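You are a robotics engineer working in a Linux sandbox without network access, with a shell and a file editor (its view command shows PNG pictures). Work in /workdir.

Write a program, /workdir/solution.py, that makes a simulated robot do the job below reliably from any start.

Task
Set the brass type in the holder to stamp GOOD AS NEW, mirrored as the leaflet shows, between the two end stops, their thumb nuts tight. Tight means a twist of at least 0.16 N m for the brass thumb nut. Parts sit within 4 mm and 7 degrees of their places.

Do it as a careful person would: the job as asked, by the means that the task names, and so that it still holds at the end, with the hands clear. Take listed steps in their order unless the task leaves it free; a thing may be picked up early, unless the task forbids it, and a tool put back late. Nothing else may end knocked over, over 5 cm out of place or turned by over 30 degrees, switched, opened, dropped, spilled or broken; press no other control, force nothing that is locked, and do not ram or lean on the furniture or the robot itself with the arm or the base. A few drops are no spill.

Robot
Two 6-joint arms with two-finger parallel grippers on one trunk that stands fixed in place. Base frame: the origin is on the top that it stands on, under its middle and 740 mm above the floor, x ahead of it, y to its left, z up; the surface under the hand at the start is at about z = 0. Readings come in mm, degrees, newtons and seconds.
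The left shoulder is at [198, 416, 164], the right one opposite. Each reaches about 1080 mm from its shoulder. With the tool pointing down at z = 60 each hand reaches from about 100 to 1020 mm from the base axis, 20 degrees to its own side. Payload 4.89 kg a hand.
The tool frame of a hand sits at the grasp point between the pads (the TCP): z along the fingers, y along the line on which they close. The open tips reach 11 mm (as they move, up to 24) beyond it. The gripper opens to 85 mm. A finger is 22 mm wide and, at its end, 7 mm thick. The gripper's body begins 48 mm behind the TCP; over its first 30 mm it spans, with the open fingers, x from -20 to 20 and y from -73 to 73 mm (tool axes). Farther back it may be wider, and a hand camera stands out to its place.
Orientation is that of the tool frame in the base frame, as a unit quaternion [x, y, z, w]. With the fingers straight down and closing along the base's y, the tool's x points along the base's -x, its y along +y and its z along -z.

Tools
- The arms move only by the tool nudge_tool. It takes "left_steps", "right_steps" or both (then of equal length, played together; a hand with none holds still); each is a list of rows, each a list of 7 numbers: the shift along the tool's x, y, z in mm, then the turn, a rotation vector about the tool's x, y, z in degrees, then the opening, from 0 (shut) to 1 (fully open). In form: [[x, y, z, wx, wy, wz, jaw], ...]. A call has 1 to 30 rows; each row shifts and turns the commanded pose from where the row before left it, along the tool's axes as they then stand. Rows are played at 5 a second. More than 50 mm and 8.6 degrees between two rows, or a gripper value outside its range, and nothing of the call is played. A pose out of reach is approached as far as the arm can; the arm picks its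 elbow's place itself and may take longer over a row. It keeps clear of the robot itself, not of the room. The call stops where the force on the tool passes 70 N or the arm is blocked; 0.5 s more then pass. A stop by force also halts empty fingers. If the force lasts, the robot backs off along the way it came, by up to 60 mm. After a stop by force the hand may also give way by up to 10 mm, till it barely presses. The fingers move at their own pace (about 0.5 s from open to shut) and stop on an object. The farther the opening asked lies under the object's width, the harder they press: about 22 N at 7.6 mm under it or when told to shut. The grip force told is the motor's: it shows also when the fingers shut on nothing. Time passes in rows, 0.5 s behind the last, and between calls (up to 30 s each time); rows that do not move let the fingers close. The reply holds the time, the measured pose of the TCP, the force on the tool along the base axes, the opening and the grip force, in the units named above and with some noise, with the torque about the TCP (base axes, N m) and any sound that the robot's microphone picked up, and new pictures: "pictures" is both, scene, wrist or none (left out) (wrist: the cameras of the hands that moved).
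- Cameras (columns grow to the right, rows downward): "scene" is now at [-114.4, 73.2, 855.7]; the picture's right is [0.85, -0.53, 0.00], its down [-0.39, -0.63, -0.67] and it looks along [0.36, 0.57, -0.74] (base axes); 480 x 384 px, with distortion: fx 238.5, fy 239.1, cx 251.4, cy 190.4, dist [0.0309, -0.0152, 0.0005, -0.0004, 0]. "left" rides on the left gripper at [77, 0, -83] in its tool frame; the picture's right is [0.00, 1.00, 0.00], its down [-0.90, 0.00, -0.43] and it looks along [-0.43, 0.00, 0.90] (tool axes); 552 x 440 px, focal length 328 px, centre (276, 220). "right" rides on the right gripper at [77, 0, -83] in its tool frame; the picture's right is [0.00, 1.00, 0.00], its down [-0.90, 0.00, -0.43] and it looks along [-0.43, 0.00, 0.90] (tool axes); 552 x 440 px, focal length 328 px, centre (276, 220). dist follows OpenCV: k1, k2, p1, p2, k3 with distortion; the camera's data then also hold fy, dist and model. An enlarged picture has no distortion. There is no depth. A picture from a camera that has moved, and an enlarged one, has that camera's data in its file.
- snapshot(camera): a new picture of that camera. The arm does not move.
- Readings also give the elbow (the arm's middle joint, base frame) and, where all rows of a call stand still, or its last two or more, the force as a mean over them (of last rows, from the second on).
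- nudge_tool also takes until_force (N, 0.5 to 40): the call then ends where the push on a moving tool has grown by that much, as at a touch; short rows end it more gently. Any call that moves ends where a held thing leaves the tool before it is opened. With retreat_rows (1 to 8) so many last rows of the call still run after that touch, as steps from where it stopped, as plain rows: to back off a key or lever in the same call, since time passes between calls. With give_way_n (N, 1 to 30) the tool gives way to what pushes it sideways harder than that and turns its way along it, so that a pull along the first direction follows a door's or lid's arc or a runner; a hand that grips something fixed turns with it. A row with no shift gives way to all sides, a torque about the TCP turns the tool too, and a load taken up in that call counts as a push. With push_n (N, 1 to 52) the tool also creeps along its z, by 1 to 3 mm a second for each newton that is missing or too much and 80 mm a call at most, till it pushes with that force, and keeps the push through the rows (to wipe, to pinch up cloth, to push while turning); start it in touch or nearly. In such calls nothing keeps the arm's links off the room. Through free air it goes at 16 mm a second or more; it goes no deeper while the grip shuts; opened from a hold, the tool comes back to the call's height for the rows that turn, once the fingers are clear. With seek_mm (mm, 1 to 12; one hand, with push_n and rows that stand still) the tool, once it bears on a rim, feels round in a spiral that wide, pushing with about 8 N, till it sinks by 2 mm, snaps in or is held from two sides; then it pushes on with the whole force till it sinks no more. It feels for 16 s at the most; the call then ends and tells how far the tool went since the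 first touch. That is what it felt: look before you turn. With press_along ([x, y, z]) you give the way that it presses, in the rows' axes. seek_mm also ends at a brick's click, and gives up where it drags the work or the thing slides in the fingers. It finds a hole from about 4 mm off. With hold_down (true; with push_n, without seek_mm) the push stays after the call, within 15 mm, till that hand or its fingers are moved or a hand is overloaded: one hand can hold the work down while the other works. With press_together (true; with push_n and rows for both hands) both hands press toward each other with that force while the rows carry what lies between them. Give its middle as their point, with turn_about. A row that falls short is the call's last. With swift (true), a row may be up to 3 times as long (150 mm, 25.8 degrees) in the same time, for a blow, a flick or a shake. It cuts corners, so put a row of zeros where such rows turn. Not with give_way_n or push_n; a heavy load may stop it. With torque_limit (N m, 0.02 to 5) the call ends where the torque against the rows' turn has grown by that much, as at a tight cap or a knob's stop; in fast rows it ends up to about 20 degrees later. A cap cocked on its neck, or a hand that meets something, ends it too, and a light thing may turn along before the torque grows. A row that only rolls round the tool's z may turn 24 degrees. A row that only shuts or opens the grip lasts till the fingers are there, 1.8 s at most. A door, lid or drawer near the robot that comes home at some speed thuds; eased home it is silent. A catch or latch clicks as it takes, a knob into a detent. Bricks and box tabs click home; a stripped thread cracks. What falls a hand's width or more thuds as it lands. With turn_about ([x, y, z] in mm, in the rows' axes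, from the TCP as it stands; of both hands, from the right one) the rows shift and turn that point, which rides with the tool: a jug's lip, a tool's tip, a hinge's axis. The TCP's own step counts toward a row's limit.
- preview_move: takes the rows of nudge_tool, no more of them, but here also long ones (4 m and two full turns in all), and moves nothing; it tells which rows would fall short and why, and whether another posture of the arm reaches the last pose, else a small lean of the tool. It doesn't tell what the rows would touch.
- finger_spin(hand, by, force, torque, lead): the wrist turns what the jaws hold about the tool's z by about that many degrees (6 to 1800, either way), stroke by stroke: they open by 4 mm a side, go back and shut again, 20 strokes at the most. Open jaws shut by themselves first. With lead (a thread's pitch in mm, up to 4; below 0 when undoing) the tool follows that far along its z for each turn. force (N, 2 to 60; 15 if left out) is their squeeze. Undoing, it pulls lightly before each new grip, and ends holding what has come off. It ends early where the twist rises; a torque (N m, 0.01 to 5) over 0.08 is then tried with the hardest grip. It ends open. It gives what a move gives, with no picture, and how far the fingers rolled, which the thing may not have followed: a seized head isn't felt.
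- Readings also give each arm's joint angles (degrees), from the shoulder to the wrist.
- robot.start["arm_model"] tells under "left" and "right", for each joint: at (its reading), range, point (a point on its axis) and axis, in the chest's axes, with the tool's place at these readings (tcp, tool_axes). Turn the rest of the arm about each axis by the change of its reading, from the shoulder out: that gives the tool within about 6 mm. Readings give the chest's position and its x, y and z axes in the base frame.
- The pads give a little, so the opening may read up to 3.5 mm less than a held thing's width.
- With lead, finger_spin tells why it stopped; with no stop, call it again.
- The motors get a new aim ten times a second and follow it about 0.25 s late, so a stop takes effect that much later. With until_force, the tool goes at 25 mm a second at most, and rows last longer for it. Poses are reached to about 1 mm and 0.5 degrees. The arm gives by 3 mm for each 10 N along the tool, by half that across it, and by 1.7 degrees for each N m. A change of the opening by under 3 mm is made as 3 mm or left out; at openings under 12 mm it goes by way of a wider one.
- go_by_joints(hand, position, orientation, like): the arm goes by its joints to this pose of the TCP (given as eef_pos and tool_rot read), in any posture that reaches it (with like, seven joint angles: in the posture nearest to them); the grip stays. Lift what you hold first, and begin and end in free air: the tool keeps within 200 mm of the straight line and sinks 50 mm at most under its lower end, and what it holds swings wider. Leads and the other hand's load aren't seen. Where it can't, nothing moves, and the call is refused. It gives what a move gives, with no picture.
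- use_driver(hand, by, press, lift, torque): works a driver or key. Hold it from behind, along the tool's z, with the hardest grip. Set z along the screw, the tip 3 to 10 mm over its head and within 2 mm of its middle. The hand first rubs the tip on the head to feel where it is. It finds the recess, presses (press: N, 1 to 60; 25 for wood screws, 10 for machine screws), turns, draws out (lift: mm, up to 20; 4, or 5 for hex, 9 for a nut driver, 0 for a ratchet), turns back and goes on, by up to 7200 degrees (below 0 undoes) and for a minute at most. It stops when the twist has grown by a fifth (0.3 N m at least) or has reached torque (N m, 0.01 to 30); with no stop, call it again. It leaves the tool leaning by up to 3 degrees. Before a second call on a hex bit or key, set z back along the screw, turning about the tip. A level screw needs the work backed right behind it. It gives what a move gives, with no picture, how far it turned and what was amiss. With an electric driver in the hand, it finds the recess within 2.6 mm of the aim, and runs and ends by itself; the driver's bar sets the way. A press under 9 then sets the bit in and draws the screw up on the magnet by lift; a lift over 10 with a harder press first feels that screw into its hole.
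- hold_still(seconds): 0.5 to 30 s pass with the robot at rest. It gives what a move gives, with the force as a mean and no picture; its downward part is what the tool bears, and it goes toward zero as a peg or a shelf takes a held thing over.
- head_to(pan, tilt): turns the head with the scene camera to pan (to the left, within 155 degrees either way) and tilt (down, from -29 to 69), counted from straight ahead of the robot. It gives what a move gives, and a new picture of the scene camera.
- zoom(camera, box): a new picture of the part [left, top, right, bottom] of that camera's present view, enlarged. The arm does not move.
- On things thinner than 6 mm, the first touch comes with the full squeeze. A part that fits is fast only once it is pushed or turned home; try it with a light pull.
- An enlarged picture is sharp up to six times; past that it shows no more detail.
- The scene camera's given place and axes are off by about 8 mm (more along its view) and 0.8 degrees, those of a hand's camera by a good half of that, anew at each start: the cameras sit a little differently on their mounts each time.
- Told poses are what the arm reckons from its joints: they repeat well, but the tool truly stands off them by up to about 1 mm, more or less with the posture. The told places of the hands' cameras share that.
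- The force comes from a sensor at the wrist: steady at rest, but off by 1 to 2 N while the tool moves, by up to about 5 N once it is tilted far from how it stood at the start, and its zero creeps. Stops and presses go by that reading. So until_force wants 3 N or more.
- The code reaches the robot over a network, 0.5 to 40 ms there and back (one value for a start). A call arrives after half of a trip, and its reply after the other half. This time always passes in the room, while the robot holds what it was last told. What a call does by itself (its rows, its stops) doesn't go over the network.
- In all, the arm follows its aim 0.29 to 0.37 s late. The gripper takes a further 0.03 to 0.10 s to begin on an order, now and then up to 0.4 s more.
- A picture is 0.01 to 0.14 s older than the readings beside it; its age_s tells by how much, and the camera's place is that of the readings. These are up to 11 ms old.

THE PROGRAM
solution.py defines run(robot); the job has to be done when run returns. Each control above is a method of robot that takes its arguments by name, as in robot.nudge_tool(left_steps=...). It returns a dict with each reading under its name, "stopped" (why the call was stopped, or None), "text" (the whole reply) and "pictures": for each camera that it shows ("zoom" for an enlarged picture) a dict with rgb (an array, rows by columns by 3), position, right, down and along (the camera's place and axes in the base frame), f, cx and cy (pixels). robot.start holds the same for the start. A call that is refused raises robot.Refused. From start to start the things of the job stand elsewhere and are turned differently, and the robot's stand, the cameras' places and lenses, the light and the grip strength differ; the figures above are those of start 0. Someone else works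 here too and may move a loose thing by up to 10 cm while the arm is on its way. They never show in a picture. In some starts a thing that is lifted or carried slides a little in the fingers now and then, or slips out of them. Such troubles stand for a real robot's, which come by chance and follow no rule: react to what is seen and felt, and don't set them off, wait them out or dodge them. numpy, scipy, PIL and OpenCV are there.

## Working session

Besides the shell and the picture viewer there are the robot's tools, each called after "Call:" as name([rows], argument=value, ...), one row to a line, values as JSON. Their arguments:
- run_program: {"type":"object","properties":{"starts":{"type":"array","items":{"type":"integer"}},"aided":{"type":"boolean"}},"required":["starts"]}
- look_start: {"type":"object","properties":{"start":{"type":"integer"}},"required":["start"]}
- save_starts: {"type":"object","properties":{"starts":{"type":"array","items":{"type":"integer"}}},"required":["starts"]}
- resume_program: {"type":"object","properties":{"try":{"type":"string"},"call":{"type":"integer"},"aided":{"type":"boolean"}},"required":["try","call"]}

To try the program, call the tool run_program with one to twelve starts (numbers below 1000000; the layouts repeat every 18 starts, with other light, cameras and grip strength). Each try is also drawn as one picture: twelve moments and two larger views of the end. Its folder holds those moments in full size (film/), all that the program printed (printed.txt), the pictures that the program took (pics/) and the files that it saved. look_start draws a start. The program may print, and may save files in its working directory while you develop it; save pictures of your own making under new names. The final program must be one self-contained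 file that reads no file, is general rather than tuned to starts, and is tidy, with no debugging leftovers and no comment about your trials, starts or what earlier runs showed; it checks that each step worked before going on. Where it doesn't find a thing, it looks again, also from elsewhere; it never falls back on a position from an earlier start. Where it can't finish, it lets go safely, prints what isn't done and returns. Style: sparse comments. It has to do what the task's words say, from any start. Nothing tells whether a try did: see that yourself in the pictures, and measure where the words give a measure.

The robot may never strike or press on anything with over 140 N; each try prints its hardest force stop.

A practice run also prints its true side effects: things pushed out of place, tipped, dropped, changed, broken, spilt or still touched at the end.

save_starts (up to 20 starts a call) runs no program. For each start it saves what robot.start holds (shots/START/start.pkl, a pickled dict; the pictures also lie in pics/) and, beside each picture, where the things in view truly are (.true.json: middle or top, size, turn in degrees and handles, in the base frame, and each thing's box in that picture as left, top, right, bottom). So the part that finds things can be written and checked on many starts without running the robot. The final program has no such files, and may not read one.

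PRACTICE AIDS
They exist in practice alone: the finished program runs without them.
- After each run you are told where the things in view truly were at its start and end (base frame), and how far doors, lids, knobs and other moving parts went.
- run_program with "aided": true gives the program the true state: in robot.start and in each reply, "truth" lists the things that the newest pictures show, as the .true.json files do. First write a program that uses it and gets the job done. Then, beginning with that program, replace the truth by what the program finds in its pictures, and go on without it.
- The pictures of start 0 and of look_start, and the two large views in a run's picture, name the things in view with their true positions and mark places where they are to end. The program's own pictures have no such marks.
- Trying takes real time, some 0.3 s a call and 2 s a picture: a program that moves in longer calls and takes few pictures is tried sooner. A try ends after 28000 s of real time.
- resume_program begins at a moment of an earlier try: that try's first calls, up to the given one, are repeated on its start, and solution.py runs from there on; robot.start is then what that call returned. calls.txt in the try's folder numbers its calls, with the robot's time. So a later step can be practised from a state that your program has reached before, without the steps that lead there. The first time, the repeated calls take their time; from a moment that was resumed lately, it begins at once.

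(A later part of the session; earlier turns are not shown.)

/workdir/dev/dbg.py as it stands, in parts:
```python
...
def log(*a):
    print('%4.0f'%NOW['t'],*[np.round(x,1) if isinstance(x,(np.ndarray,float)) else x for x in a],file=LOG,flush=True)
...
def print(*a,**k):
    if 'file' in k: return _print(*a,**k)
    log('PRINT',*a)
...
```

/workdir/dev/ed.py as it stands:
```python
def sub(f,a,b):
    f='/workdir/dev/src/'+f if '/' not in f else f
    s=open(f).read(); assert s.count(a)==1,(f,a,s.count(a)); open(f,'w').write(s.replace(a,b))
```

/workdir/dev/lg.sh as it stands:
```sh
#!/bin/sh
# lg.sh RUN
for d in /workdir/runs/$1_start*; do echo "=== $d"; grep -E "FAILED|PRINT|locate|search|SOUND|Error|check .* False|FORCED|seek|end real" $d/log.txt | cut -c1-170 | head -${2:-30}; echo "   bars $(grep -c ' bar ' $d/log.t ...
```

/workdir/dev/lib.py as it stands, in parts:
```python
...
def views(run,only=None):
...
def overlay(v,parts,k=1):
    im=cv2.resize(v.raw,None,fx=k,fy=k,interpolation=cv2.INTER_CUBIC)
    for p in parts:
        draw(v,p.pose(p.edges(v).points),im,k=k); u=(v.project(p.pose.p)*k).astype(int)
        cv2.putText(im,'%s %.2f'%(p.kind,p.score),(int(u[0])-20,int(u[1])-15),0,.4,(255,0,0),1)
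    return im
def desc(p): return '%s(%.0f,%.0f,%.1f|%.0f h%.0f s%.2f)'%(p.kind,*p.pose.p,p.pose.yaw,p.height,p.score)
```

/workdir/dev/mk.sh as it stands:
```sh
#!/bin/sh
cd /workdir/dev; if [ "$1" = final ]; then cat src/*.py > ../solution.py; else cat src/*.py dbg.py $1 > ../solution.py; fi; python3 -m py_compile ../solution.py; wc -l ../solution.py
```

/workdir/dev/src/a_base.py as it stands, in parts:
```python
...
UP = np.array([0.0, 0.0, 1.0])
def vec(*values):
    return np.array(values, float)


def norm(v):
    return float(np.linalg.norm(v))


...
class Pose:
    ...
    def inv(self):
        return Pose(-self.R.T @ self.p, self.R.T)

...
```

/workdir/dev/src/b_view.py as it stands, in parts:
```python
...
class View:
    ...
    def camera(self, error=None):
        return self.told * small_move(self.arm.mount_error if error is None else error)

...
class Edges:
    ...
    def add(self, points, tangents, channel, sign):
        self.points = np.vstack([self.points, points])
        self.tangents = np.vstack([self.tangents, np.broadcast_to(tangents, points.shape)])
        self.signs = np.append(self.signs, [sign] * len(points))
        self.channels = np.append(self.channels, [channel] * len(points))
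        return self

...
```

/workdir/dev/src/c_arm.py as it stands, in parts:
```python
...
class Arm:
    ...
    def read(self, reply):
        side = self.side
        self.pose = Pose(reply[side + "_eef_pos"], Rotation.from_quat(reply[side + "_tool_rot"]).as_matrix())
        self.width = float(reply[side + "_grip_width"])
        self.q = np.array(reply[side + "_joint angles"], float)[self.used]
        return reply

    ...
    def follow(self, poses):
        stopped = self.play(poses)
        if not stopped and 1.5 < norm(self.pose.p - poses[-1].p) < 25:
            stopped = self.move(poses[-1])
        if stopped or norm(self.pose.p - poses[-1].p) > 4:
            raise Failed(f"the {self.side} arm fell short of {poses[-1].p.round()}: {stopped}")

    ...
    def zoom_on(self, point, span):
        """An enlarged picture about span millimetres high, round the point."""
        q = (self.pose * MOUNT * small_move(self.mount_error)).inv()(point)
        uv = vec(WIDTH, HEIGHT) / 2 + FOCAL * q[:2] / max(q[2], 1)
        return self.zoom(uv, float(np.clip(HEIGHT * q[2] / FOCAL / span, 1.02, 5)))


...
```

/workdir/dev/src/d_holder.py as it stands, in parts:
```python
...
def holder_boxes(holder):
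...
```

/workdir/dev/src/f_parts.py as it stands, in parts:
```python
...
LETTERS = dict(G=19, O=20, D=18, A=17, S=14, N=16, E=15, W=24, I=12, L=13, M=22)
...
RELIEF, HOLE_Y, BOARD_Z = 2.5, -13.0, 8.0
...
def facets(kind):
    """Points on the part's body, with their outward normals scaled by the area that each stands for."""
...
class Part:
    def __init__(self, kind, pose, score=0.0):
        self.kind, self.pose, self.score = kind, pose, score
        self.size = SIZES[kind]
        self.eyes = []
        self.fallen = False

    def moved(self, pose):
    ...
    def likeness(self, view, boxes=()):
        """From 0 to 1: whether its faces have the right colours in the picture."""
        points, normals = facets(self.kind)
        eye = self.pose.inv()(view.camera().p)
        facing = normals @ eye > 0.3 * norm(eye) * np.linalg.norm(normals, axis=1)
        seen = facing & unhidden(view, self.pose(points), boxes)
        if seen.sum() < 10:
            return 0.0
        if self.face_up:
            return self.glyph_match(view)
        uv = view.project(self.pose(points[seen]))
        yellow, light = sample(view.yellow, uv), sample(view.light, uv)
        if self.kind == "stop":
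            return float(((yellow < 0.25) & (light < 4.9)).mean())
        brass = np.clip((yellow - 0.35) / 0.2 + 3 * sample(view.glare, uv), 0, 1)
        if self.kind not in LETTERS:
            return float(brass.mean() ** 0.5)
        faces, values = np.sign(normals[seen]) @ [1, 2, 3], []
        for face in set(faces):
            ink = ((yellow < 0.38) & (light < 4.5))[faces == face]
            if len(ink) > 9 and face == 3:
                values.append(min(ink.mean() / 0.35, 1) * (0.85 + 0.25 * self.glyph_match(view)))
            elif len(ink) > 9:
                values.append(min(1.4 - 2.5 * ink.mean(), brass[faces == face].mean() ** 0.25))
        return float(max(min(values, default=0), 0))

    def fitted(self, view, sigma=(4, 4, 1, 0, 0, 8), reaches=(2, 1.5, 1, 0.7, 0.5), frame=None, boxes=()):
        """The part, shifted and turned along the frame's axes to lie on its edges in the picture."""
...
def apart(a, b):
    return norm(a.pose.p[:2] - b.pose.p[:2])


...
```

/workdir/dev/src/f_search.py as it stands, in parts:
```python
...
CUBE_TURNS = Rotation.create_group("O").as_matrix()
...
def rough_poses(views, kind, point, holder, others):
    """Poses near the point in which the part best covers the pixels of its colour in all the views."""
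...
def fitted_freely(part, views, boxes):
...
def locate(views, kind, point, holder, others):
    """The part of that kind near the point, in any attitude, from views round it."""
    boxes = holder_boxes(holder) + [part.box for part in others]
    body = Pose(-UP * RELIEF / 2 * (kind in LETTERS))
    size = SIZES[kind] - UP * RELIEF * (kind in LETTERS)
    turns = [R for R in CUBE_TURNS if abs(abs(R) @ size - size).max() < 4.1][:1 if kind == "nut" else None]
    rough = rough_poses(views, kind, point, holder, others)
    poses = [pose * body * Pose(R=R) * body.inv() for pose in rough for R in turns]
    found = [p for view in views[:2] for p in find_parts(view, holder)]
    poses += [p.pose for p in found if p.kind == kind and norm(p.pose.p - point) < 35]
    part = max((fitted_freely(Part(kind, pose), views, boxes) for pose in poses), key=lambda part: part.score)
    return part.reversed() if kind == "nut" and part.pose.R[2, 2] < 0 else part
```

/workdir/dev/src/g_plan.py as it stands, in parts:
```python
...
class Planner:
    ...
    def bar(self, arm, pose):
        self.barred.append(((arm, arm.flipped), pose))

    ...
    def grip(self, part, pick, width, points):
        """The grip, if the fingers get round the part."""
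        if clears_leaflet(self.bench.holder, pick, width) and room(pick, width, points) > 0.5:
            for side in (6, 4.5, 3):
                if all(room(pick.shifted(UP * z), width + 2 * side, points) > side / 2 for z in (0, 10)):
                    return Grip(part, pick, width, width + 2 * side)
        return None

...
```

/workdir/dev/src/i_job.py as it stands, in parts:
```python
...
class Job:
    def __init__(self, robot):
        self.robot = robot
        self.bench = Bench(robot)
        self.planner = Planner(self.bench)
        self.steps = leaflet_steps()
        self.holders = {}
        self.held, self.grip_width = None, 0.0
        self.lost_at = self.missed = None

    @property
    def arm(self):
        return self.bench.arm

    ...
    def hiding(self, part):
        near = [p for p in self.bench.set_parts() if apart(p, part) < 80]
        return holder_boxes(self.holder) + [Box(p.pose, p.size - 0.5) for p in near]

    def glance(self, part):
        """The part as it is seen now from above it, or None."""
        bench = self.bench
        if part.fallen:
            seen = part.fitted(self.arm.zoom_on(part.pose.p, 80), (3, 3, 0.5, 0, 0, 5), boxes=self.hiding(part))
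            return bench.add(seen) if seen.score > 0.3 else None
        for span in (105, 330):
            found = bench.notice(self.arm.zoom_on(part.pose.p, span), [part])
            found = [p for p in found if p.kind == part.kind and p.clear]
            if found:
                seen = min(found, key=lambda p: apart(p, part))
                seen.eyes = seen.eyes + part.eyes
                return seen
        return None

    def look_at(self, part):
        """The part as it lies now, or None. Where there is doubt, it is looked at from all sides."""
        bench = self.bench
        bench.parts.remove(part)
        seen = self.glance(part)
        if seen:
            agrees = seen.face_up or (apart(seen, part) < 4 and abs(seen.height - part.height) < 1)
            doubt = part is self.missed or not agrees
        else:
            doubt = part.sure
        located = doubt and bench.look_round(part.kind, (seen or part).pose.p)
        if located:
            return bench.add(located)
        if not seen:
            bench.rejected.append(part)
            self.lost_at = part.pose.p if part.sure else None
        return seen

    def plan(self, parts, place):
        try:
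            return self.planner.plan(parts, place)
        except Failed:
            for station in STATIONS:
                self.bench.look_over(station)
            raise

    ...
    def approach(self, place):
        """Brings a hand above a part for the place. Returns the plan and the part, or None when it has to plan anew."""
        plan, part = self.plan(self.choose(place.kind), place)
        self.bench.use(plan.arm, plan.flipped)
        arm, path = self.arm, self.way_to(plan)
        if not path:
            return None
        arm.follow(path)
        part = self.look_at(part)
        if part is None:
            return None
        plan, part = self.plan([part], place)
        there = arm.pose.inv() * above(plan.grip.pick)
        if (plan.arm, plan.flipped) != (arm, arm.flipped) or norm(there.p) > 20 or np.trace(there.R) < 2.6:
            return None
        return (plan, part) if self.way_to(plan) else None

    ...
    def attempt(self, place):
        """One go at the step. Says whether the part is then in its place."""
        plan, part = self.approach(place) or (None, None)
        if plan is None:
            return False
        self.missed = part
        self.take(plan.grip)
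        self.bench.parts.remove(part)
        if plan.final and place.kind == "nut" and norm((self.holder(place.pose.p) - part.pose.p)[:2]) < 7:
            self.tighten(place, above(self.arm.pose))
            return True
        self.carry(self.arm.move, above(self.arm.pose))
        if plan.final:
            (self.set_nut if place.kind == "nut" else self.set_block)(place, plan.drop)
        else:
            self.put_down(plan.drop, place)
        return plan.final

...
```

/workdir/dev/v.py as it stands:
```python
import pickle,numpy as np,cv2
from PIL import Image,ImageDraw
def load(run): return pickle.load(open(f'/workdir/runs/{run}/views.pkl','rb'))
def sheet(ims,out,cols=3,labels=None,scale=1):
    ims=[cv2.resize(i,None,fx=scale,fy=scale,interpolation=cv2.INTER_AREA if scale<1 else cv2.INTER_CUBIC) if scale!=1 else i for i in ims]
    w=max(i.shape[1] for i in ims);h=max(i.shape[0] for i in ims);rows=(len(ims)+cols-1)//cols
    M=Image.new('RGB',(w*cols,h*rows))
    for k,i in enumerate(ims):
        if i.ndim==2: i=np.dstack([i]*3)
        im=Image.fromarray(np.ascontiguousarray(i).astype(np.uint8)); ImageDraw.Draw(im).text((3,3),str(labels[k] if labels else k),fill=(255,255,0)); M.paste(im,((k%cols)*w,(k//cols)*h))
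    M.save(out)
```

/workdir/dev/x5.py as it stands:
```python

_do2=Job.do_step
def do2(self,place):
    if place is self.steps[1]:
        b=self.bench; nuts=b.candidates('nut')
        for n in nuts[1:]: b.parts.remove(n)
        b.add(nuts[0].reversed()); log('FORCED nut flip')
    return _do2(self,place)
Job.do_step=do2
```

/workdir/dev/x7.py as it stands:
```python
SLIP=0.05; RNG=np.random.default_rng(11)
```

```bash
cd /workdir/dev; python3 - <<'E'
from ed import sub
sub('f_search.py','''    part = max((fitted_freely(Part(kind, pose), views, boxes) for pose in poses), key=lambda part: part.score)
    return''','''    part, *rest = sorted((fitted_freely(Part(kind, pose), views, boxes) for pose in poses), key=lambda p: -p.score)
    part.rivals = [p for p in rest if kind in LETTERS and p.score > part.score - 0.15]
    return''')
sub('f_parts.py','''        self.eyes = []
        self.fallen = False
''','''        self.eyes, self.rivals = [], []
        self.fallen = False
''')
sub('i_job.py','''            seen = part.fitted(self.arm.zoom_on(part.pose.p, 80), (3, 3, 0.5, 0, 0, 5), boxes=self.hiding(part))
            return bench.add(seen) if seen.score > 0.3 else None
''','''            view, boxes = self.arm.zoom_on(part.pose.p, 80), self.hiding(part)
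            fits = (p.fitted(view, (3, 3, 0.5, 0, 0, 5), boxes=boxes) for p in [part] + part.rivals)
            return next((bench.add(seen) for seen in fits if seen.score > 0.3), None)
''')
sub('i_job.py','''            agrees = seen.face_up or (apart(seen, part) < 4 and abs(seen.height - part.height) < 1)
''','''            agrees = seen.face_up or (apart(seen, part) < 4 and (part.fallen or abs(seen.height - part.height) < 1))
''')
sub('i_job.py','''        if not path:
            return None
        arm.follow(path)
''','''        if not path:
            return None
        self.visits += 1
        if self.visits % 5 == 0:
            self.planner.bar(arm, plan.grip.pick)
            return None
        arm.follow(path)
''')
sub('i_job.py','''        self.missed = part
''','''        self.missed, self.visits = part, 0
''')
sub('i_job.py','''        self.lost_at = self.missed = None
''','''        self.lost_at = self.missed = None
        self.visits = 0
''')
E
cat > t26.py <<'E'
from lib import *
def go(run,ids,glance,kind,p):
    V=views(run,ids); G=views(run,glance)
    h=V[0].holder; others=[Part(k,Pose(p_,R),s) for k,p_,R,s in V[0].d['others']]
    g=locate(V,kind,vec(*p),h,others); print(run,desc(g),len(g.rivals))
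    for q in [g]+g.rivals:
        print('  ',desc(q),'ink',q.pose.R[:,2].round(1),'x',q.pose.R[:,0].round(1),['%.2f'%q.fitted(v,(3,3,.5,0,0,5),boxes=holder_boxes(h)+[o.box for o in others]).score for v in G])
go('026_start109',[57,58,59,60],[61],'G',(345,302.8,14))
go('026_start106',[113,114,115,116],[117,122,127],'E',(258.9,679.8,35))
go('026_start106',[118,119,120,121],[122,127],'E',(258.9,679.8,35))
E
python3 t26.py
```

```text
026_start109 G(346,310,14.2|-0 h27 s0.91) 1
   G(346,310,14.2|-0 h27 s0.91) ink [ 1.  0. -0.] x [-0.   0.9 -0.5] ['0.00']
   G(346,310,14.2|-180 h27 s0.91) ink [ 1.  0. -0.] x [ 0.  -0.9  0.5] ['0.00']
026_start106 E(258,681,30.1|-112 h15 s0.63) 1
   E(258,681,30.1|-112 h15 s0.63) ink [-0.  1. -0.] x [1. 0. 0.] ['0.21', '0.67', '0.57']
   E(258,681,30.1|68 h15 s0.62) ink [-0.  1. -0.] x [-1. -0. -0.] ['0.20', '0.63', '0.54']
026_start106 E(259,681,29.5|-156 h15 s0.54) 9
   E(259,681,29.5|-156 h15 s0.54) ink [ 0.  1. -0.] x [ 1. -0.  0.] ['0.65', '0.62']
   E(259,681,29.5|24 h15 s0.53) ink [ 0.  1. -0.] x [-1.  0. -0.] ['0.61', '0.59']
   E(260,680,29.7|9 h15 s0.49) ink [1. 0. 0.] x [-0.  1. -0.] ['0.00', '0.24']
   E(260,680,29.7|-171 h15 s0.49) ink [1. 0. 0.] x [ 0. -1.  0.] ['0.00', '0.24']
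   E(259,681,29.4|-73 h16 s0.47) ink [-0.  1.  0.] x [1. 0. 0.] ['0.37', '0.23']
   E(259,681,29.4|-253 h16 s0.46) ink [-0.  1.  0.] x [-1. -0. -0.] ['0.34', '0.21']
   E(258,680,32.0|89 h26 s0.43) ink [-0.8 -0.  -0.6] x [-0. -1.  0.] ['0.22', '0.20']
   E(258,680,32.0|-91 h26 s0.43) ink [-0.8 -0.  -0.6] x [ 0.  1. -0.] ['0.22', '0.20']
   E(260,680,29.3|-201 h16 s0.39) ink [1. 0. 0.] x [-0.  1.  0.] ['0.47', '0.50']
   E(260,680,29.3|-21 h16 s0.39) ink [1. 0. 0.] x [ 0. -1. -0.] ['0.47', '0.50']
```

```bash
cd /workdir/dev; cat > t27.py <<'E'
from lib import *
V=views('026_start109',[57,58,59,60]); G=views('026_start109',[61])
h=V[0].holder; kind='G'
g=locate(V,kind,vec(345,302.8,14),h,[])
body = Pose(-UP * RELIEF / 2)
for R in CUBE_TURNS[::1]:
    q=fitted_freely(Part(kind,g.pose*body*Pose(R=R)*body.inv()),V,holder_boxes(h))
    fs=[q.fitted(v,(1,1,.5,0,0,0),(1,.7),boxes=holder_boxes(h)) for v in V+G]
    if q.score>.4: print(desc(q),'ink',q.pose.R[:,2].round(1),'x',q.pose.R[:,0].round(1),['%.2f/%.2f'%(f.score,f.likeness(v,holder_boxes(h))) for f,v in zip(fs,V+G)])
print([ (p.p.round(1),p.R.round(1)) for p in rough_poses(V,kind,vec(345,302.8,14),h,[])])
E
python3 t27.py
```

```text
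G(346,310,14.2|-180 h27 s0.91) ink [ 1.  0. -0.] x [ 0.  -0.9  0.5] ['0.99/1.00', '0.92/0.98', '1.00/1.00', '0.86/0.89', '0.00/0.00']
G(346,310,14.2|-0 h27 s0.91) ink [ 1.  0. -0.] x [-0.   0.9 -0.5] ['0.99/1.00', '0.92/0.98', '1.00/1.00', '0.86/0.89', '0.00/0.00']
G(345,310,11.4|-179 h30 s0.58) ink [ 0.  -0.5 -0.9] x [ 1.  0. -0.] ['0.84/1.00', '0.44/0.97', '0.65/1.00', '0.59/0.88', '0.48/0.99']
G(345,310,11.4|1 h30 s0.58) ink [ 0.  -0.5 -0.9] x [-1. -0.  0.] ['0.84/1.00', '0.44/0.97', '0.65/1.00', '0.59/0.88', '0.48/0.99']
G(345,312,13.2|0 h28 s0.75) ink [-0.   0.9 -0.5] x [-1. -0.  0.] ['0.99/1.00', '0.75/0.98', '0.62/1.00', '0.83/0.88', '0.63/1.00']
G(346,311,12.4|-179 h28 s0.53) ink [ 1.  0. -0.] x [-0.   0.5  0.9] ['0.61/1.00', '0.44/0.96', '0.74/1.00', '0.46/0.89', '0.13/0.29']
G(346,311,12.4|1 h28 s0.53) ink [ 1.  0. -0.] x [ 0.  -0.5 -0.9] ['0.61/1.00', '0.44/0.96', '0.74/1.00', '0.46/0.89', '0.13/0.29']
G(345,312,13.2|-180 h28 s0.75) ink [-0.   0.9 -0.5] x [ 1.  0. -0.] ['0.99/1.00', '0.75/0.98', '0.62/1.00', '0.83/0.88', '0.63/1.00']
[(array([344.9, 310.8,  12.4]), array([[ 0. , -0. , -1. ],
       [-0.9,  0.5, -0. ],
       [ 0.5,  0.9, -0. ]]))]
```

```bash
cd /workdir/dev; python3 - <<'E'
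from ed import sub
sub('f_search.py','p.score > part.score - 0.15]','p.score > part.score - 0.25]')
sub('f_search.py','''    """The part of that kind near the point, in any attitude, from views round it."""''','''    """The part of that kind near the point, in any attitude. Its rivals are the attitudes that fit nearly as well."""''')
sub('i_job.py','''        """Brings a hand above a part for the place. Returns the plan and the part, or None when it has to plan anew."""
''','''        """Brings a hand above a part for the place. Returns the plan and the part, or None to plan anew.
        A grip that is come to again and again without being taken is given up for another."""
''')
E
python3 t26.py | head -6; grep -n "seek" -B4 -A4 ../runs/026_start106/log.txt | cut -c1-150 | head -14; awk '$1>560 && $1<625' ../runs/026_start111/log.txt | cut -c1-150
```

```text
026_start109 G(346,310,14.2|-0 h27 s0.91) 3
   G(346,310,14.2|-0 h27 s0.91) ink [ 1.  0. -0.] x [-0.   0.9 -0.5] ['0.00']
   G(346,310,14.2|-180 h27 s0.91) ink [ 1.  0. -0.] x [ 0.  -0.9  0.5] ['0.00']
   G(345,312,13.2|-180 h28 s0.76) ink [-0.   0.9 -0.5] x [ 1.  0. -0.] ['0.00']
   G(345,312,13.2|0 h28 s0.76) ink [-0.   0.9 -0.5] x [-1. -0.  0.] ['0.00']
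026_start106 E(258,681,30.1|-112 h15 s0.63) 7
12-  99 held [-0.6  0.  27. ] s0.94 [-0.  -0.  -0.   0.  -0.   0.2]
13-  99 holder v39 [259.4 599.9   0. ] -0.1 share 0.86 [-0.3 -0.3 -0.3 -0. ]
14- 104 lower 19.2 [ 1.3  0.6 19.2] [-0.8 -0.7  1.5]
15- 108 STOP stopped in row 3 (left hand): it sank and bears again, or is held from two sides; the commanded pose is now the measured one
16: 108 seek [259.5 479.   52.7]
17- 109 released (259.5,479.0,52.7|90,0.6)
18- 112 check v40 True stop(260.2,478.9,26.9|-2 h11 s0.68) [ 1.  -0.7 -0.6  0.   0.  -2.3]
19- 112 == step 1nut
20- 113 plan left F (366.5,566.7,26.8|168,0.0) 35.3 -> (259.5,467.0,59.8|270,0.0) 
 562 held [-4.2  0.1 23.5] s0.49 [ 0.3  0.1 -0.9  0.   0.8 -0. ]
 562 holder v81 [258.6  99.7   0. ] 0.0 share 1.00 [ 0.  -0.2  0.8 -0. ]
 562 FORCED DROP [258.5 153.1  87.9]
 565 FAILED lower the N slipped out of the fingers
 565 PRINT the N slipped out of the fingers
 600 locate v90-93 [260.3 147.6  33.5] N(258.9,147.2,35.5|-0 h23 s0.71) tilt 0
 600 locate v90-93 [260.3 147.6  33.5] space(256.5,144.0,29.7|82 h26 s0.21) tilt 38
 600 locate v90-93 [260.3 147.6  33.5] nut(256.5,143.4,25.9|-181 h26 s0.10) tilt 61
 600 search N [258.1 148.4  65.1] -> N(258.9,147.2,35.5|-0 h23 s1.00)
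 600 plan right  (258.9,151.7,58.3|270,0.0) 33.0 -> (259.1,151.3,58.3|-90,0.0) 
 610 look v94 N(258.9,147.2,35.5|-0 h23 s1.00) -> N(259.1,147.1,35.6|-0 h23 s1.00)
 610 plan right  (259.1,151.6,58.3|270,0.0) 33.0 -> (259.1,151.3,58.3|-90,0.0) 
 616 took v95 20.7 [ 3.9 -0.  25.2] s0.91 [-0.2  0.9  0.3]
 618 held [ 4.3  0.1 24.2] s0.63 [ 0.4  0.1 -1.  -0.  -0.4  0.1]
 618 holder v96 [258.6  99.7   0. ] 0.1 share 0.98 [0.  0.  0.9 0. ]
```

```bash
cd /workdir/dev; cat > t27.py <<'E'
from lib import *
V=views('026_start109',[57,58,59,60]); G=views('026_start109',[61])[0]
h=V[0].holder; kind='G'
print(V[0].d['others'])
g=locate(V,kind,vec(345,302.8,14),h,[])
ims=[]
for q in [g,g.rivals[1]]:
  for a in (((1,1,.5,0,0,0),(1,.7)),((3,3,.5,0,0,5),)):
    f=q.fitted(G,*a,boxes=holder_boxes(h)); print(desc(f),f.likeness(G,holder_boxes(h)))
    points,normals=facets('G'); eye=f.pose.inv()(G.camera().p); print(eye/norm(eye))
    im=overlay(G,[f],2); ims.append(im[200:700,300:800])
sheet(ims,'m1.png',2,list('abcd'),1)
E
python3 t27.py
```

```text
[('stop', array([309.44524159,  29.82552957,  27.5       ]), array([[ 0.99999693, -0.00247696,  0.        ],
       [ 0.00247696,  0.99999693,  0.        ],
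       [ 0.        ,  0.        ,  1.        ]]), 0.0), ('nut', array([309.47744211,  16.82556945,  38.5       ]), array([[ 0.99999693, -0.00247696,  0.        ],
       [ 0.00247696,  0.99999693,  0.        ],
       [ 0.        ,  0.        ,  1.        ]]), 0.0)]
G(347,311,14.4|-0 h27 s0.00) 0.0
[-0.30415374  0.64930878  0.69705711]
G(347,311,14.4|0 h27 s0.00) 0.0
[-0.30889521  0.64663099  0.69746119]
G(345,312,13.3|-180 h28 s0.00) 0.0
[ 0.70080006 -0.64717333 -0.30007658]
G(345,312,13.3|-178 h28 s0.00) 0.0
[ 0.70230372 -0.63769446 -0.31640997]
```

View /workdir/dev/m1.png

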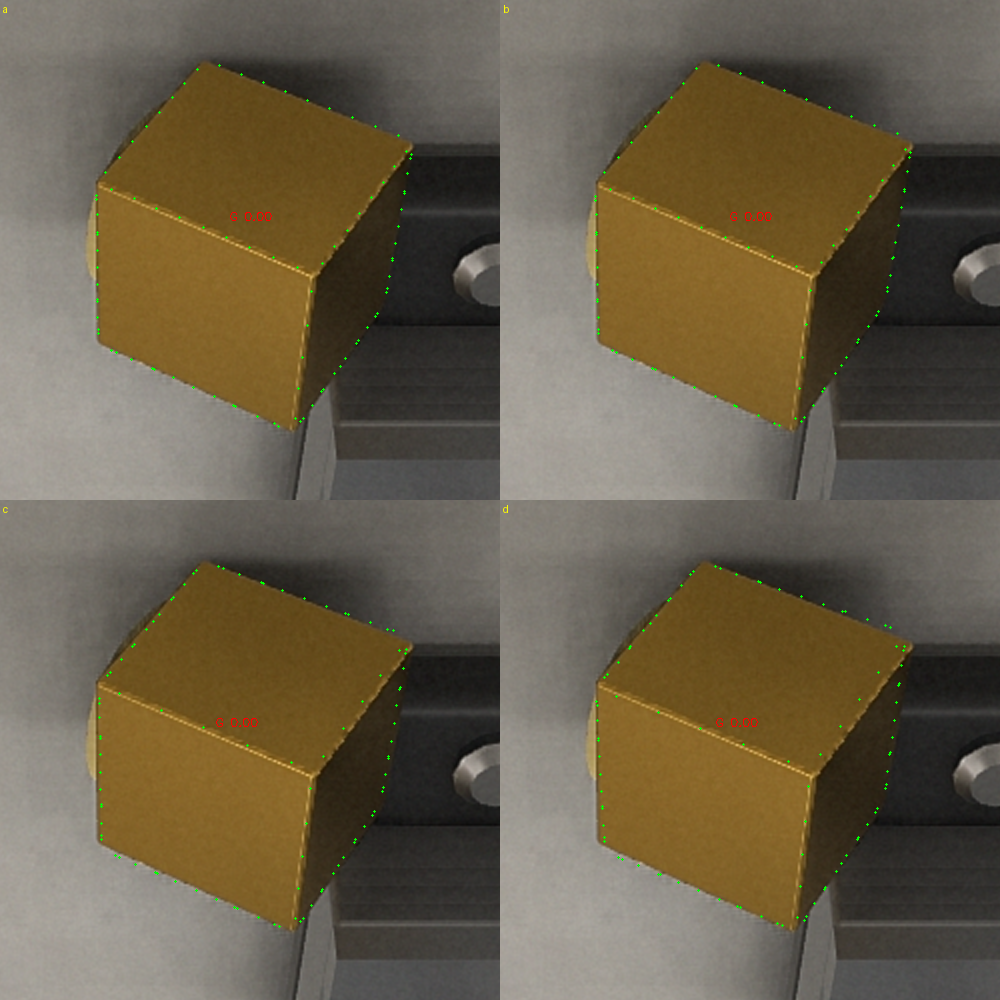

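```bash
cd /workdir/dev; cat > t28.py <<'E'
from lib import *
import re,sys
out=[]
for run in sys.argv[2:]:
    L=open(f'/workdir/runs/{run}/log.txt').read(); seen=set(); cases=[]
    for m in re.finditer(r'locate v(\d+)-(\d+) \[(.*?)\] ([A-Z])\(',L):
        p=np.array(m[3].split(),float); key=(m[4],round(p[0]/15),round(p[1]/15))
        if key not in seen: seen.add(key); cases.append((int(m[1]),int(m[2]),p,m[4]))
    if not cases: continue
    V={v.n:v for v in views(run,['look_round'])} if len(cases) and '109' not in run else {v.n:v for v in views(run,list(range(57,61)))}
    for a,b,p,k in cases:
        if a not in V: continue
        vs=[V[i] for i in range(a,b+1)]
        others=[Part(k_,Pose(p_,R),s) for k_,p_,R,s in vs[0].d['others']]
        g=locate(vs,k,p,vs[0].holder,others); out.append('%s v%d %s ink %s'%(run,a,desc(g),g.pose.R[:,2].round(1)+0))
open(sys.argv[1],'w').write('\n'.join(out)+'\n')
E
R=$(cd ../runs; grep -l "locate v.* [A-Z](" 01[4-9]*/log.txt 02*/log.txt | cut -d/ -f1); echo $R; python3 t28.py loc_a.txt $R
python3 - <<'E'
from ed import sub
sub('f_parts.py','''                values.append(min(1.4 - 2.5 * ink.mean(), brass[faces == face].mean() ** 0.25))
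''','''                grazing = 1.6 - 3.2 * abs(eye[int(abs(face)) - 1]) / norm(eye)
                values.append(max(min(1.4 - 2.5 * ink.mean(), brass[faces == face].mean() ** 0.25), grazing))
''')
E
python3 t28.py loc_b.txt $R; paste -d'|' loc_a.txt <(cut -d' ' -f3- loc_b.txt); python3 t26.py | head -5
```

```text
016_start10 018_start19 018_start3 022_start21 022_start49 024_start103 026_start106 026_start107 026_start109 026_start111 026_start112
016_start10 v80 A(343,353,15.9|-223 h18 s0.63) ink [-0.9 -0.5  0. ]|A(343,353,15.9|-223 h18 s0.63) ink [-0.9 -0.5  0. ]
018_start19 v102 E(370,-244,12.2|-117 h20 s0.00) ink [-0.6 -0.8  0. ]|E(370,-242,11.5|47 h21 s0.00) ink [-0.8  0.5  0.2]
018_start19 v106 E(282,-320,11.5|-223 h23 s0.05) ink [-0.8 -0.6 -0.3]|E(282,-320,11.5|-223 h23 s0.05) ink [-0.8 -0.6 -0.3]
018_start19 v110 E(309,17,33.3|-184 h26 s0.25) ink [ 0.1  0.  -1. ]|E(309,17,33.3|-184 h26 s0.25) ink [ 0.1  0.  -1. ]
018_start19 v114 E(361,2,4.5|-99 h18 s0.17) ink [ 0. -1.  0.]|E(361,2,4.5|-99 h18 s0.17) ink [ 0. -1.  0.]
022_start21 v67 O(246,377,20.4|-192 h23 s0.84) ink [0. 0. 1.]|O(246,377,20.4|-192 h23 s0.84) ink [0. 0. 1.]
022_start49 v105 S(331,-193,20.7|-10 h23 s0.80) ink [0. 0. 1.]|S(331,-193,20.7|-10 h23 s0.80) ink [0. 0. 1.]
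024_start103 v86 A(198,398,19.9|6 h23 s0.84) ink [0. 0. 1.]|A(198,398,19.9|6 h23 s0.84) ink [0. 0. 1.]
026_start106 v92 E(314,579,11.6|62 h23 s0.85) ink [ 0.  0. -1.]|E(314,579,11.6|62 h23 s0.85) ink [ 0.  0. -1.]
026_start106 v113 E(258,681,30.1|-112 h15 s0.63) ink [0. 1. 0.]|E(258,681,30.1|-112 h15 s0.63) ink [0. 1. 0.]
026_start107 v74 A(289,-9,15.7|-244 h24 s0.29) ink [ 0.  0. -1.]|A(289,-9,15.7|-244 h24 s0.29) ink [ 0.  0. -1.]
026_start107 v78 A(383,286,8.8|-134 h18 s0.69) ink [-0.9  0.3  0. ]|A(383,286,8.8|-134 h18 s0.69) ink [-0.9  0.3  0. ]
026_start107 v102 S(334,116,11.8|-1 h23 s0.86) ink [ 0.  0. -1.]|S(334,116,11.8|-1 h23 s0.86) ink [ 0.  0. -1.]
026_start109 v57 G(346,310,14.2|-0 h27 s0.91) ink [1. 0. 0.]|G(346,310,14.2|-0 h27 s0.91) ink [1. 0. 0.]
026_start111 v90 N(259,147,35.5|-0 h23 s0.71) ink [0. 0. 1.]|N(259,147,35.5|-0 h23 s0.71) ink [0. 0. 1.]
026_start112 v108 E(182,183,7.5|-35 h15 s0.67) ink [0.9 0.4 0. ]|E(182,183,7.5|-35 h15 s0.67) ink [0.9 0.4 0. ]
026_start109 G(346,310,14.2|-0 h27 s0.91) 3
   G(346,310,14.2|-0 h27 s0.91) ink [ 1.  0. -0.] x [-0.   0.9 -0.5] ['0.00']
   G(346,310,14.2|-180 h27 s0.91) ink [ 1.  0. -0.] x [ 0.  -0.9  0.5] ['0.00']
   G(345,312,13.2|-180 h28 s0.76) ink [-0.   0.9 -0.5] x [ 1.  0. -0.] ['0.41']
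   G(345,312,13.2|0 h28 s0.76) ink [-0.   0.9 -0.5] x [-1. -0.  0.] ['0.41']
```

```bash
cd /workdir/dev; (cat x5.py; echo "SLIP=0.04; RNG=np.random.default_rng(23)") > x7.py; ./mk.sh x7.py
```

```text
2169 ../solution.py
```

Call:
run_program(starts=[108,113,114,115,116,117])

```text
start 108: the program ran to its end; ended at 1449 s after 686 calls; force stops 0; side effects: none; picture: runs/027_start108/film.png
truly, at the start (base frame, mm): letter g type middle [169.0, 789.0, 20.0], turned -104.0 degrees; letter o type middle [246.0, 329.0, 20.0], turned -95.0 degrees; letter o type middle [210.0, 873.0, 20.0], turned -77.0 degrees; letter d type middle [314.0, 387.0, 20.0], turned 144.0 degrees; blank type space middle [163.0, 686.0, 10.0], turned 113.0 degrees; letter a type middle [105.0, 848.0, 20.0], turned -77.0 degrees; letter s type middle [354.0, 319.0, 20.0], turned -95.0 degrees; blank type space middle [331.0, 664.0, 10.0], turned 149.0 degrees; letter n type middle [118.0, 796.0, 20.0], turned -77.0 degrees; letter e type middle [300.0, 324.0, 20.0], turned -95.0 degrees; letter w type middle [158.0, 861.0, 20.0], turned -77.0 degrees; black end stop middle [361.0, 748.0, 6.0], turned 92.0 degrees; brass thumb nut middle [347.0, 619.0, 6.0], turned 45.0 degrees; letter i type middle [223.0, 821.0, 20.0], turned -77.0 degrees; type board middle [191.0, 841.0, 6.0], turned -77.0 degrees; knurled cap nut middle [219.0, 1073.0, 15.0], turned -90.0 degrees
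truly, at the end (base frame, mm): letter g type middle [260.0, 514.0, 34.0], turned -90.0 degrees; letter o type middle [260.0, 534.0, 34.0], turned -90.0 degrees; letter o type middle [260.0, 554.0, 34.0], turned -90.0 degrees; letter d type middle [259.0, 573.0, 34.0], turned -90.0 degrees; blank type space middle [259.0, 588.0, 32.0], turned 90.0 degrees; letter a type middle [260.0, 603.0, 34.0], turned -89.0 degrees; letter s type middle [259.0, 618.0, 34.0], turned -89.0 degrees; blank type space middle [259.0, 632.0, 32.0], turned 90.0 degrees; letter n type middle [259.0, 646.0, 34.0], turned -90.0 degrees; letter e type middle [259.0, 661.0, 34.0], turned -90.0 degrees; letter w type middle [259.0, 681.0, 34.0], turned -90.0 degrees; brass thumb nut middle [259.0, 733.0, 38.0], turned -144.0 degrees; type board middle [329.0, 348.0, 6.0], turned -95.0 degrees; leaflet middle [536.0, 681.0, 133.0], turned -86.0 degrees; dark heel lift middle [319.0, 206.0, 5.0], turned -80.0 degrees; type board middle [191.0, 841.0, 6.0], turned -77.0 degrees

start 113: the program ran to its end; ended at 1016 s after 626 calls; force stops 0; side effects: none; picture: runs/027_start113/film.png
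truly, at the start (base frame, mm): letter g type middle [324.0, 355.0, 20.0], turned -92.0 degrees; letter o type middle [281.0, -210.0, 20.0], turned -88.0 degrees; letter o type middle [374.0, 392.0, 20.0], turned -88.0 degrees; letter d type middle [333.0, -153.0, 20.0], turned -88.0 degrees; blank type space middle [124.0, 250.0, 10.0], turned -112.0 degrees; letter a type middle [257.0, 397.0, 20.0], turned 107.0 degrees; letter s type middle [389.0, -205.0, 20.0], turned -88.0 degrees; blank type space middle [148.0, -160.0, 10.0], turned 100.0 degrees; letter n type middle [268.0, 334.0, 20.0], turned -88.0 degrees; letter e type middle [335.0, -207.0, 20.0], turned -88.0 degrees; letter w type middle [320.0, 390.0, 20.0], turned -88.0 degrees; black end stop middle [432.0, 1.0, 6.0], turned -120.0 degrees; black end stop middle [450.0, 200.0, 6.0], turned 105.0 degrees; brass thumb nut middle [433.0, 73.0, 6.0], turned -87.0 degrees; brass thumb nut middle [396.0, 183.0, 6.0], turned -50.0 degrees; leaflet middle [596.0, 126.0, 133.0], turned -88.0 degrees
truly, at the end (base frame, mm): letter g type middle [309.0, 14.0, 34.0], turned -90.0 degrees; letter o type middle [309.0, 34.0, 34.0], turned -90.0 degrees; letter o type middle [309.0, 54.0, 34.0], turned 90.0 degrees; letter d type middle [309.0, 73.0, 34.0], turned -90.0 degrees; blank type space middle [309.0, 131.0, 32.0], turned -90.0 degrees; letter a type middle [309.0, 102.0, 34.0], turned -90.0 degrees; letter s type middle [309.0, 118.0, 34.0], turned -90.0 degrees; blank type space middle [309.0, 88.0, 32.0], turned 90.0 degrees; letter n type middle [309.0, 145.0, 34.0], turned -90.0 degrees; letter e type middle [309.0, 160.0, 34.0], turned -90.0 degrees; letter w type middle [309.0, 180.0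, 34.0], turned -90.0 degrees; black end stop middle [309.0, 221.0, 27.0], turned 90.0 degrees; black end stop middle [309.0, -21.0, 27.0], turned -90.0 degrees; brass thumb nut middle [309.0, -33.0, 38.0], turned 143.0 degrees; brass thumb nut middle [309.0, 233.0, 38.0], turned 18.0 degrees; letter l type middle [441.0, -149.0, 20.0], turned -88.0 degrees

start 114: the program ran to its end; ended at 1628 s after 1105 calls; force stops 0; side effects: none; picture: runs/027_start114/film.png
truly, at the start (base frame, mm): letter g type middle [271.0, 383.0, 20.0], turned -87.0 degrees; letter o type middle [318.0, -125.0, 20.0], turned -93.0 degrees; letter o type middle [322.0, 440.0, 20.0], turned -87.0 degrees; letter d type middle [391.0, -59.0, 20.0], turned 164.0 degrees; blank type space middle [254.0, 176.0, 11.0], turned 82.0 degrees; letter s type middle [412.0, -133.0, 20.0], turned -120.0 degrees; blank type space middle [495.0, 296.0, 10.0], turned -128.0 degrees; letter e type middle [372.0, -128.0, 20.0], turned -93.0 degrees; black end stop middle [485.0, 54.0, 6.0], turned -153.0 degrees; black end stop middle [445.0, 226.0, 6.0], turned 92.0 degrees; brass thumb nut middle [459.0, 119.0, 6.0], turned -63.0 degrees; brass thumb nut middle [457.0, 166.0, 6.0], turned 129.0 degrees; letter l type middle [482.0, -80.0, 20.0], turned -93.0 degrees; leaflet middle [633.0, 150.0, 133.0], turned -90.0 degrees; type board middle [400.0, -102.0, 6.0], turned -93.0 degrees; letter m type middle [321.0, -71.0, 20.0], turned -93.0 degrees
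truly, at the end (base frame, mm): letter g type middle [309.0, 64.0, 34.0], turned -90.0 degrees; letter o type middle [309.0, 84.0, 34.0], turned -90.0 degrees; letter o type middle [309.0, 104.0, 34.0], turned -90.0 degrees; letter d type middle [309.0, 123.0, 34.0], turned -90.0 degrees; blank type space middle [309.0, 181.0, 32.0], turned 90.0 degrees; letter a type middle [309.0, 153.0, 34.0], turned -90.0 degrees; letter s type middle [309.0, 168.0, 34.0], turned -90.0 degrees; blank type space middle [309.0, 138.0, 32.0], turned -90.0 degrees; letter n type middle [309.0, 196.0, 34.0], turned -90.0 degrees; letter e type middle [310.0, 211.0, 34.0], turned -90.0 degrees; letter w type middle [309.0, 231.0, 34.0], turned -90.0 degrees; black end stop middle [309.0, 271.0, 28.0], turned 90.0 degrees; black end stop middle [309.0, 29.0, 28.0], turned -90.0 degrees; brass thumb nut middle [309.0, 283.0, 38.0], turned -19.0 degrees; brass thumb nut middle [309.0, 17.0, 38.0], turned -149.0 degrees; letter m type middle [321.0, -71.0, 20.0], turned -93.0 degrees

start 115: the program ran to its end; ended at 886 s after 564 calls; force stops 0; side effects: none; picture: runs/027_start115/film.png
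truly, at the start (base frame, mm): letter o type middle [156.0, -157.0, 20.0], turned -91.0 degrees; letter d type middle [223.0, -86.0, 20.0], turned -36.0 degrees; letter s type middle [272.0, -149.0, 20.0], turned 0.0 degrees; blank type space middle [405.0, 69.0, 10.0], turned 170.0 degrees; letter e type middle [210.0, -157.0, 20.0], turned -91.0 degrees; black end stop middle [431.0, 4.0, 6.0], turned -113.0 degrees; black end stop middle [382.0, 273.0, 6.0], turned 76.0 degrees; brass thumb nut middle [418.0, 143.0, 6.0], turned 155.0 degrees; brass thumb nut middle [412.0, 208.0, 6.0], turned -65.0 degrees; brown leather sample middle [339.0, 787.0, 19.0], turned -90.0 degrees; black leather sample middle [322.0, 705.0, 19.0], turned -90.0 degrees; grey leather sample middle [175.0, 787.0, 19.0], turned -90.0 degrees; sample board middle [254.0, 705.0, 8.0], turned -90.0 degrees; cream leather sample middle [162.0, 705.0, 19.0], turned -90.0 degrees; brass binding bar middle [349.0, 623.0, 12.0], turned -90.0 degrees; knurled cap nut middle [269.0, 623.0, 15.0], turned -90.0 degrees
truly, at the end (base frame, mm): letter g type middle [309.0, 65.0, 34.0], turned -90.0 degrees; letter o type middle [309.0, 104.0, 34.0], turned -90.0 degrees; letter o type middle [309.0, 84.0, 34.0], turned -90.0 degrees; letter d type middle [309.0, 123.0, 34.0], turned -90.0 degrees; blank type space middle [309.0, 182.0, 32.0], turned -90.0 degrees; letter a type middle [309.0, 153.0, 34.0], turned -90.0 degrees; letter s type middle [309.0, 169.0, 34.0], turned -91.0 degrees; blank type space middle [309.0, 138.0, 32.0], turned -90.0 degrees; letter n type middle [309.0, 196.0, 34.0], turned -90.0 degrees; letter e type middle [309.0, 212.0, 34.0], turned -90.0 degrees;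 letter w type middle [309.0, 231.0, 34.0], turned -90.0 degrees; black end stop middle [309.0, 30.0, 28.0], turned -90.0 degrees; black end stop middle [309.0, 270.0, 28.0], turned 90.0 degrees; brass thumb nut middle [309.0, 283.0, 38.0], turned -147.0 degrees; brass thumb nut middle [309.0, 17.0, 38.0], turned 34.0 degrees; leaflet middle [568.0, 138.0, 133.0], turned -92.0 degrees

start 116: the program ran to its end; ended at 1031 s after 665 calls; force stops 0; side effects: none; picture: runs/027_start116/film.png
truly, at the start (base frame, mm): letter g type middle [315.0, 336.0, 20.0], turned -93.0 degrees; letter o type middle [235.0, -172.0, 20.0], turned -100.0 degrees; letter o type middle [372.0, 386.0, 20.0], turned -93.0 degrees; letter d type middle [297.0, -129.0, 20.0], turned -100.0 degrees; blank type space middle [119.0, 250.0, 10.0], turned -124.0 degrees; letter a type middle [264.0, 393.0, 20.0], turned -93.0 degrees; letter s type middle [341.0, -191.0, 20.0], turned -100.0 degrees; letter n type middle [261.0, 339.0, 20.0], turned -93.0 degrees; letter e type middle [288.0, -182.0, 20.0], turned -100.0 degrees; letter w type middle [305.0, 403.0, 20.0], turned 138.0 degrees; black end stop middle [427.0, -2.0, 6.0], turned -112.0 degrees; black end stop middle [419.0, 176.0, 6.0], turned 100.0 degrees; brass thumb nut middle [356.0, 180.0, 6.0], turned -10.0 degrees; brass thumb nut middle [406.0, 119.0, 6.0], turned -77.0 degrees; leaflet middle [585.0, 139.0, 133.0], turned -90.0 degrees; letter l type middle [404.0, -148.0, 20.0], turned -100.0 degrees
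truly, at the end (base frame, mm): letter g type middle [259.0, 14.0, 34.0], turned -90.0 degrees; letter o type middle [259.0, 34.0, 34.0], turned -90.0 degrees; letter o type middle [259.0, 54.0, 34.0], turned 90.0 degrees; letter d type middle [259.0, 73.0, 34.0], turned -90.0 degrees; blank type space middle [259.0, 88.0, 32.0], turned -90.0 degrees; letter a type middle [259.0, 102.0, 34.0], turned -90.0 degrees; letter s type middle [259.0, 118.0, 34.0], turned -90.0 degrees; blank type space middle [259.0, 131.0, 32.0], turned -90.0 degrees; letter n type middle [259.0, 145.0, 34.0], turned -90.0 degrees; letter e type middle [259.0, 161.0, 34.0], turned -90.0 degrees; letter w type middle [259.0, 180.0, 34.0], turned -90.0 degrees; black end stop middle [259.0, -20.0, 28.0], turned -90.0 degrees; black end stop middle [259.0, 220.0, 28.0], turned 90.0 degrees; brass thumb nut middle [259.0, 233.0, 38.0], turned -54.0 degrees; brass thumb nut middle [259.0, -33.0, 38.0], turned -46.0 degrees; letter m type middle [244.0, -119.0, 20.0], turned -100.0 degrees

start 117: the program ran to its end; ended at 1210 s after 803 calls; force stops 0; side effects: none; picture: runs/027_start117/film.png
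truly, at the start (base frame, mm): letter o type middle [254.0, -122.0, 20.0], turned 5.0 degrees; letter d type middle [313.0, -87.0, 20.0], turned -90.0 degrees; blank type space middle [236.0, 311.0, 10.0], turned 1.0 degrees; letter s type middle [367.0, -141.0, 20.0], turned -90.0 degrees; blank type space middle [373.0, 156.0, 10.0], turned -31.0 degrees; letter e type middle [313.0, -141.0, 20.0], turned -90.0 degrees; black end stop middle [452.0, 75.0, 6.0], turned -76.0 degrees; black end stop middle [434.0, 251.0, 6.0], turned 77.0 degrees; brass thumb nut middle [396.0, 70.0, 6.0], turned -66.0 degrees; brass thumb nut middle [436.0, 160.0, 6.0], turned -118.0 degrees; brown leather sample middle [339.0, 787.0, 19.0], turned -90.0 degrees; black leather sample middle [322.0, 705.0, 19.0], turned -90.0 degrees; grey leather sample middle [175.0, 787.0, 19.0], turned -90.0 degrees; leaflet middle [597.0, 131.0, 133.0], turned -89.0 degrees; sample board middle [254.0, 705.0, 8.0], turned -90.0 degrees; letter l type middle [421.0, -86.0, 20.0], turned -90.0 degrees
truly, at the end (base frame, mm): letter g type middle [309.0, 64.0, 34.0], turned -90.0 degrees; letter o type middle [309.0, 105.0, 34.0], turned 90.0 degrees; letter o type middle [309.0, 84.0, 34.0], turned 90.0 degrees; letter d type middle [309.0, 124.0, 34.0], turned -90.0 degrees; blank type space middle [309.0, 182.0, 32.0], turned 90.0 degrees; letter a type middle [309.0, 153.0, 34.0], turned -90.0 degrees; letter s type middle [309.0, 169.0, 34.0], turned -90.0 degrees; blank type space middle [309.0, 139.0, 32.0], turned -90.0 degrees; letter n type middle [309.0, 196.0, 34.0], turned -90.0 degrees; letter e type middle [309.0, 211.0, 34.0], turned -90.0 degrees; letter w type middle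 [309.0, 231.0, 34.0], turned -90.0 degrees; black end stop middle [309.0, 271.0, 28.0], turned 90.0 degrees; black end stop middle [309.0, 30.0, 28.0], turned -90.0 degrees; brass thumb nut middle [309.0, 283.0, 38.0], turned -5.0 degrees; brass thumb nut middle [309.0, 17.0, 38.0], turned 174.0 degrees; letter l type middle [421.0, -86.0, 20.0], turned -90.0 degrees
```

```bash
cd /workdir/dev; ./lg.sh 027 70 | grep -v "locate.*s0\.[0-3]" | cut -c1-150
```

```text
=== /workdir/runs/027_start108
 110 FORCED nut flip
 746 PRINT the nut does not take the thread this way up
 828 locate v109-112 [390.3 650.1  11.7] nut(390.1,646.9,12.3|-88 h23 s0.95) tilt 90
 902 seek [259.1 737.2  62.8]
1167 PRINT the nut does not get tight
1176 PRINT the nut slipped out of the fingers
1212 locate v130-133 [260.  733.3  35. ] nut(259.3,734.1,39.4|-116 h11 s0.93) tilt 1
1212 search nut [258.9 734.3  71.6] -> nut(259.3,734.1,39.4|-116 h11 s1.00)
1449 end real 1083.8 141
   bars 3 detours 12
=== /workdir/runs/027_start113
  97 FORCED nut flip
 180 PRINT the nut does not take the thread this way up
 293 seek [309.1 -33.   64.9]
 574 FORCED DROP [ 147.4 -154.4   92. ]
 577 PRINT the space slipped out of the fingers
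 586 search space [ 148.7 -160.7   65.3] -> space(149.2,-159.3,9.3|13 h19 s1.00)
1016 end real 792.3 127
   bars 1 detours 8
=== /workdir/runs/027_start114
  79 PRINT the stop slipped out of the fingers
  86 search stop [486.3  54.9  67.5] -> stop(480.1,54.2,5.1|-106 h11 s1.00)
 119 FORCED nut flip
 155 PRINT the nut slipped out of the fingers
 162 search nut [391.  151.5  74.8] -> nut(457.7,166.7,5.9|-126 h11 s1.00)
 449 PRINT the O slipped out of the fingers
 485 locate v90-93 [361.9  29.7  14. ] O(361.9,30.2,11.2|82 h21 s0.64) tilt 91
 485 locate v90-93 [361.9  29.7  14. ] space(361.5,28.9,15.5|49 h12 s0.58) tilt 89
 485 search O [388.7 100.7  66.2] -> O(361.9,30.2,11.2|82 h21 s1.00)
 740 FORCED DROP [421.7 127.2  92. ]
 743 PRINT the space slipped out of the fingers
 778 locate v133-136 [414.9 127.1  10.6] space(414.4,127.2,10.1|-270 h19 s0.85) tilt 180
 778 locate v133-136 [414.9 127.1  10.6] nut(414.8,126.7,9.7|-156 h24 s0.40) tilt 87
 778 search space [414.3 126.9  65.1] -> space(414.4,127.2,10.1|-270 h19 s1.00)
 823 FORCED DROP [238.8 393.8  92. ]
 826 PRINT the N slipped out of the fingers
 847 search N [234.1 395.2  66.7] -> N(235.4,396.6,19.5|-109 h23 s1.00)
 920 PRINT the E slipped out of the fingers
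 958 locate v165-168 [438.6 -11.2  14. ] E(444.0,-12.0,11.0|1 h21 s0.73) tilt 90
 958 locate v165-168 [438.6 -11.2  14. ] space(445.2,-10.5,12.0|1 h19 s0.53) tilt 0
 958 search E [372.4  63.6  67.4] -> E(444.0,-12.0,11.0|1 h21 s1.00)
1311 locate v248-251 [358.3 146.5  14. ] nut(358.0,146.5,11.9|62 h23 s0.95) tilt 90
1311 search nut [309.4 150.1   0. ] -> nut(358.0,146.5,11.9|62 h23 s1.00)
1341 PRINT the nut slipped out of the fingers
1352 search nut [358.2 146.9  67. ] -> nut(372.1,164.4,6.3|-12 h11 s1.00)
1380 PRINT the nut does not take the thread this way up
1628 end real 1272.6 280
   bars 5 detours 22
=== /workdir/runs/027_start115
  95 FORCED nut flip
 100 FAILED take the nut has been moved
 100 PRINT the nut has been moved
 119 locate v43-46 [411.4 207.7   6.3] nut(417.9,142.4,6.0|-173 h11 s0.49) tilt 1
 132 search nut [411.4 207.7   6.3] -> nut(438.8,282.3,6.0|78 h11 s1.00)
 573 locate v91-94 [221.3 211.3   9. ] space(221.0,211.2,9.6|24 h19 s0.81) tilt 1
 886 end real 674.9 123
   bars 2 detours 6
=== /workdir/runs/027_start116
  98 FORCED nut flip
 171 PRINT the nut does not take the thread this way up
 414 FORCED DROP [321.2 156.8  92.2]
 418 PRINT the G slipped out of the fingers
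 426 search G [321.1 107.7  66.7] -> G(321.8,200.9,11.5|-13 h23 s1.00)
 598 FAILED take the A has been moved
 598 PRINT the A has been moved
 630 locate v93-96 [253.8 363.8  20. ] A(253.6,364.1,20.8|-1 h23 s0.85) tilt 0
1031 end real 763.8 141
   bars 0 detours 11
=== /workdir/runs/027_start117
  96 FORCED nut flip
 164 PRINT the nut does not take the thread this way up
 765 locate v95-98 [236.  310.8   8.8] space(235.5,310.9,10.2|-270 h19 s0.86) tilt 0
1210 end real 927.5 157
   bars 11 detours 21
```

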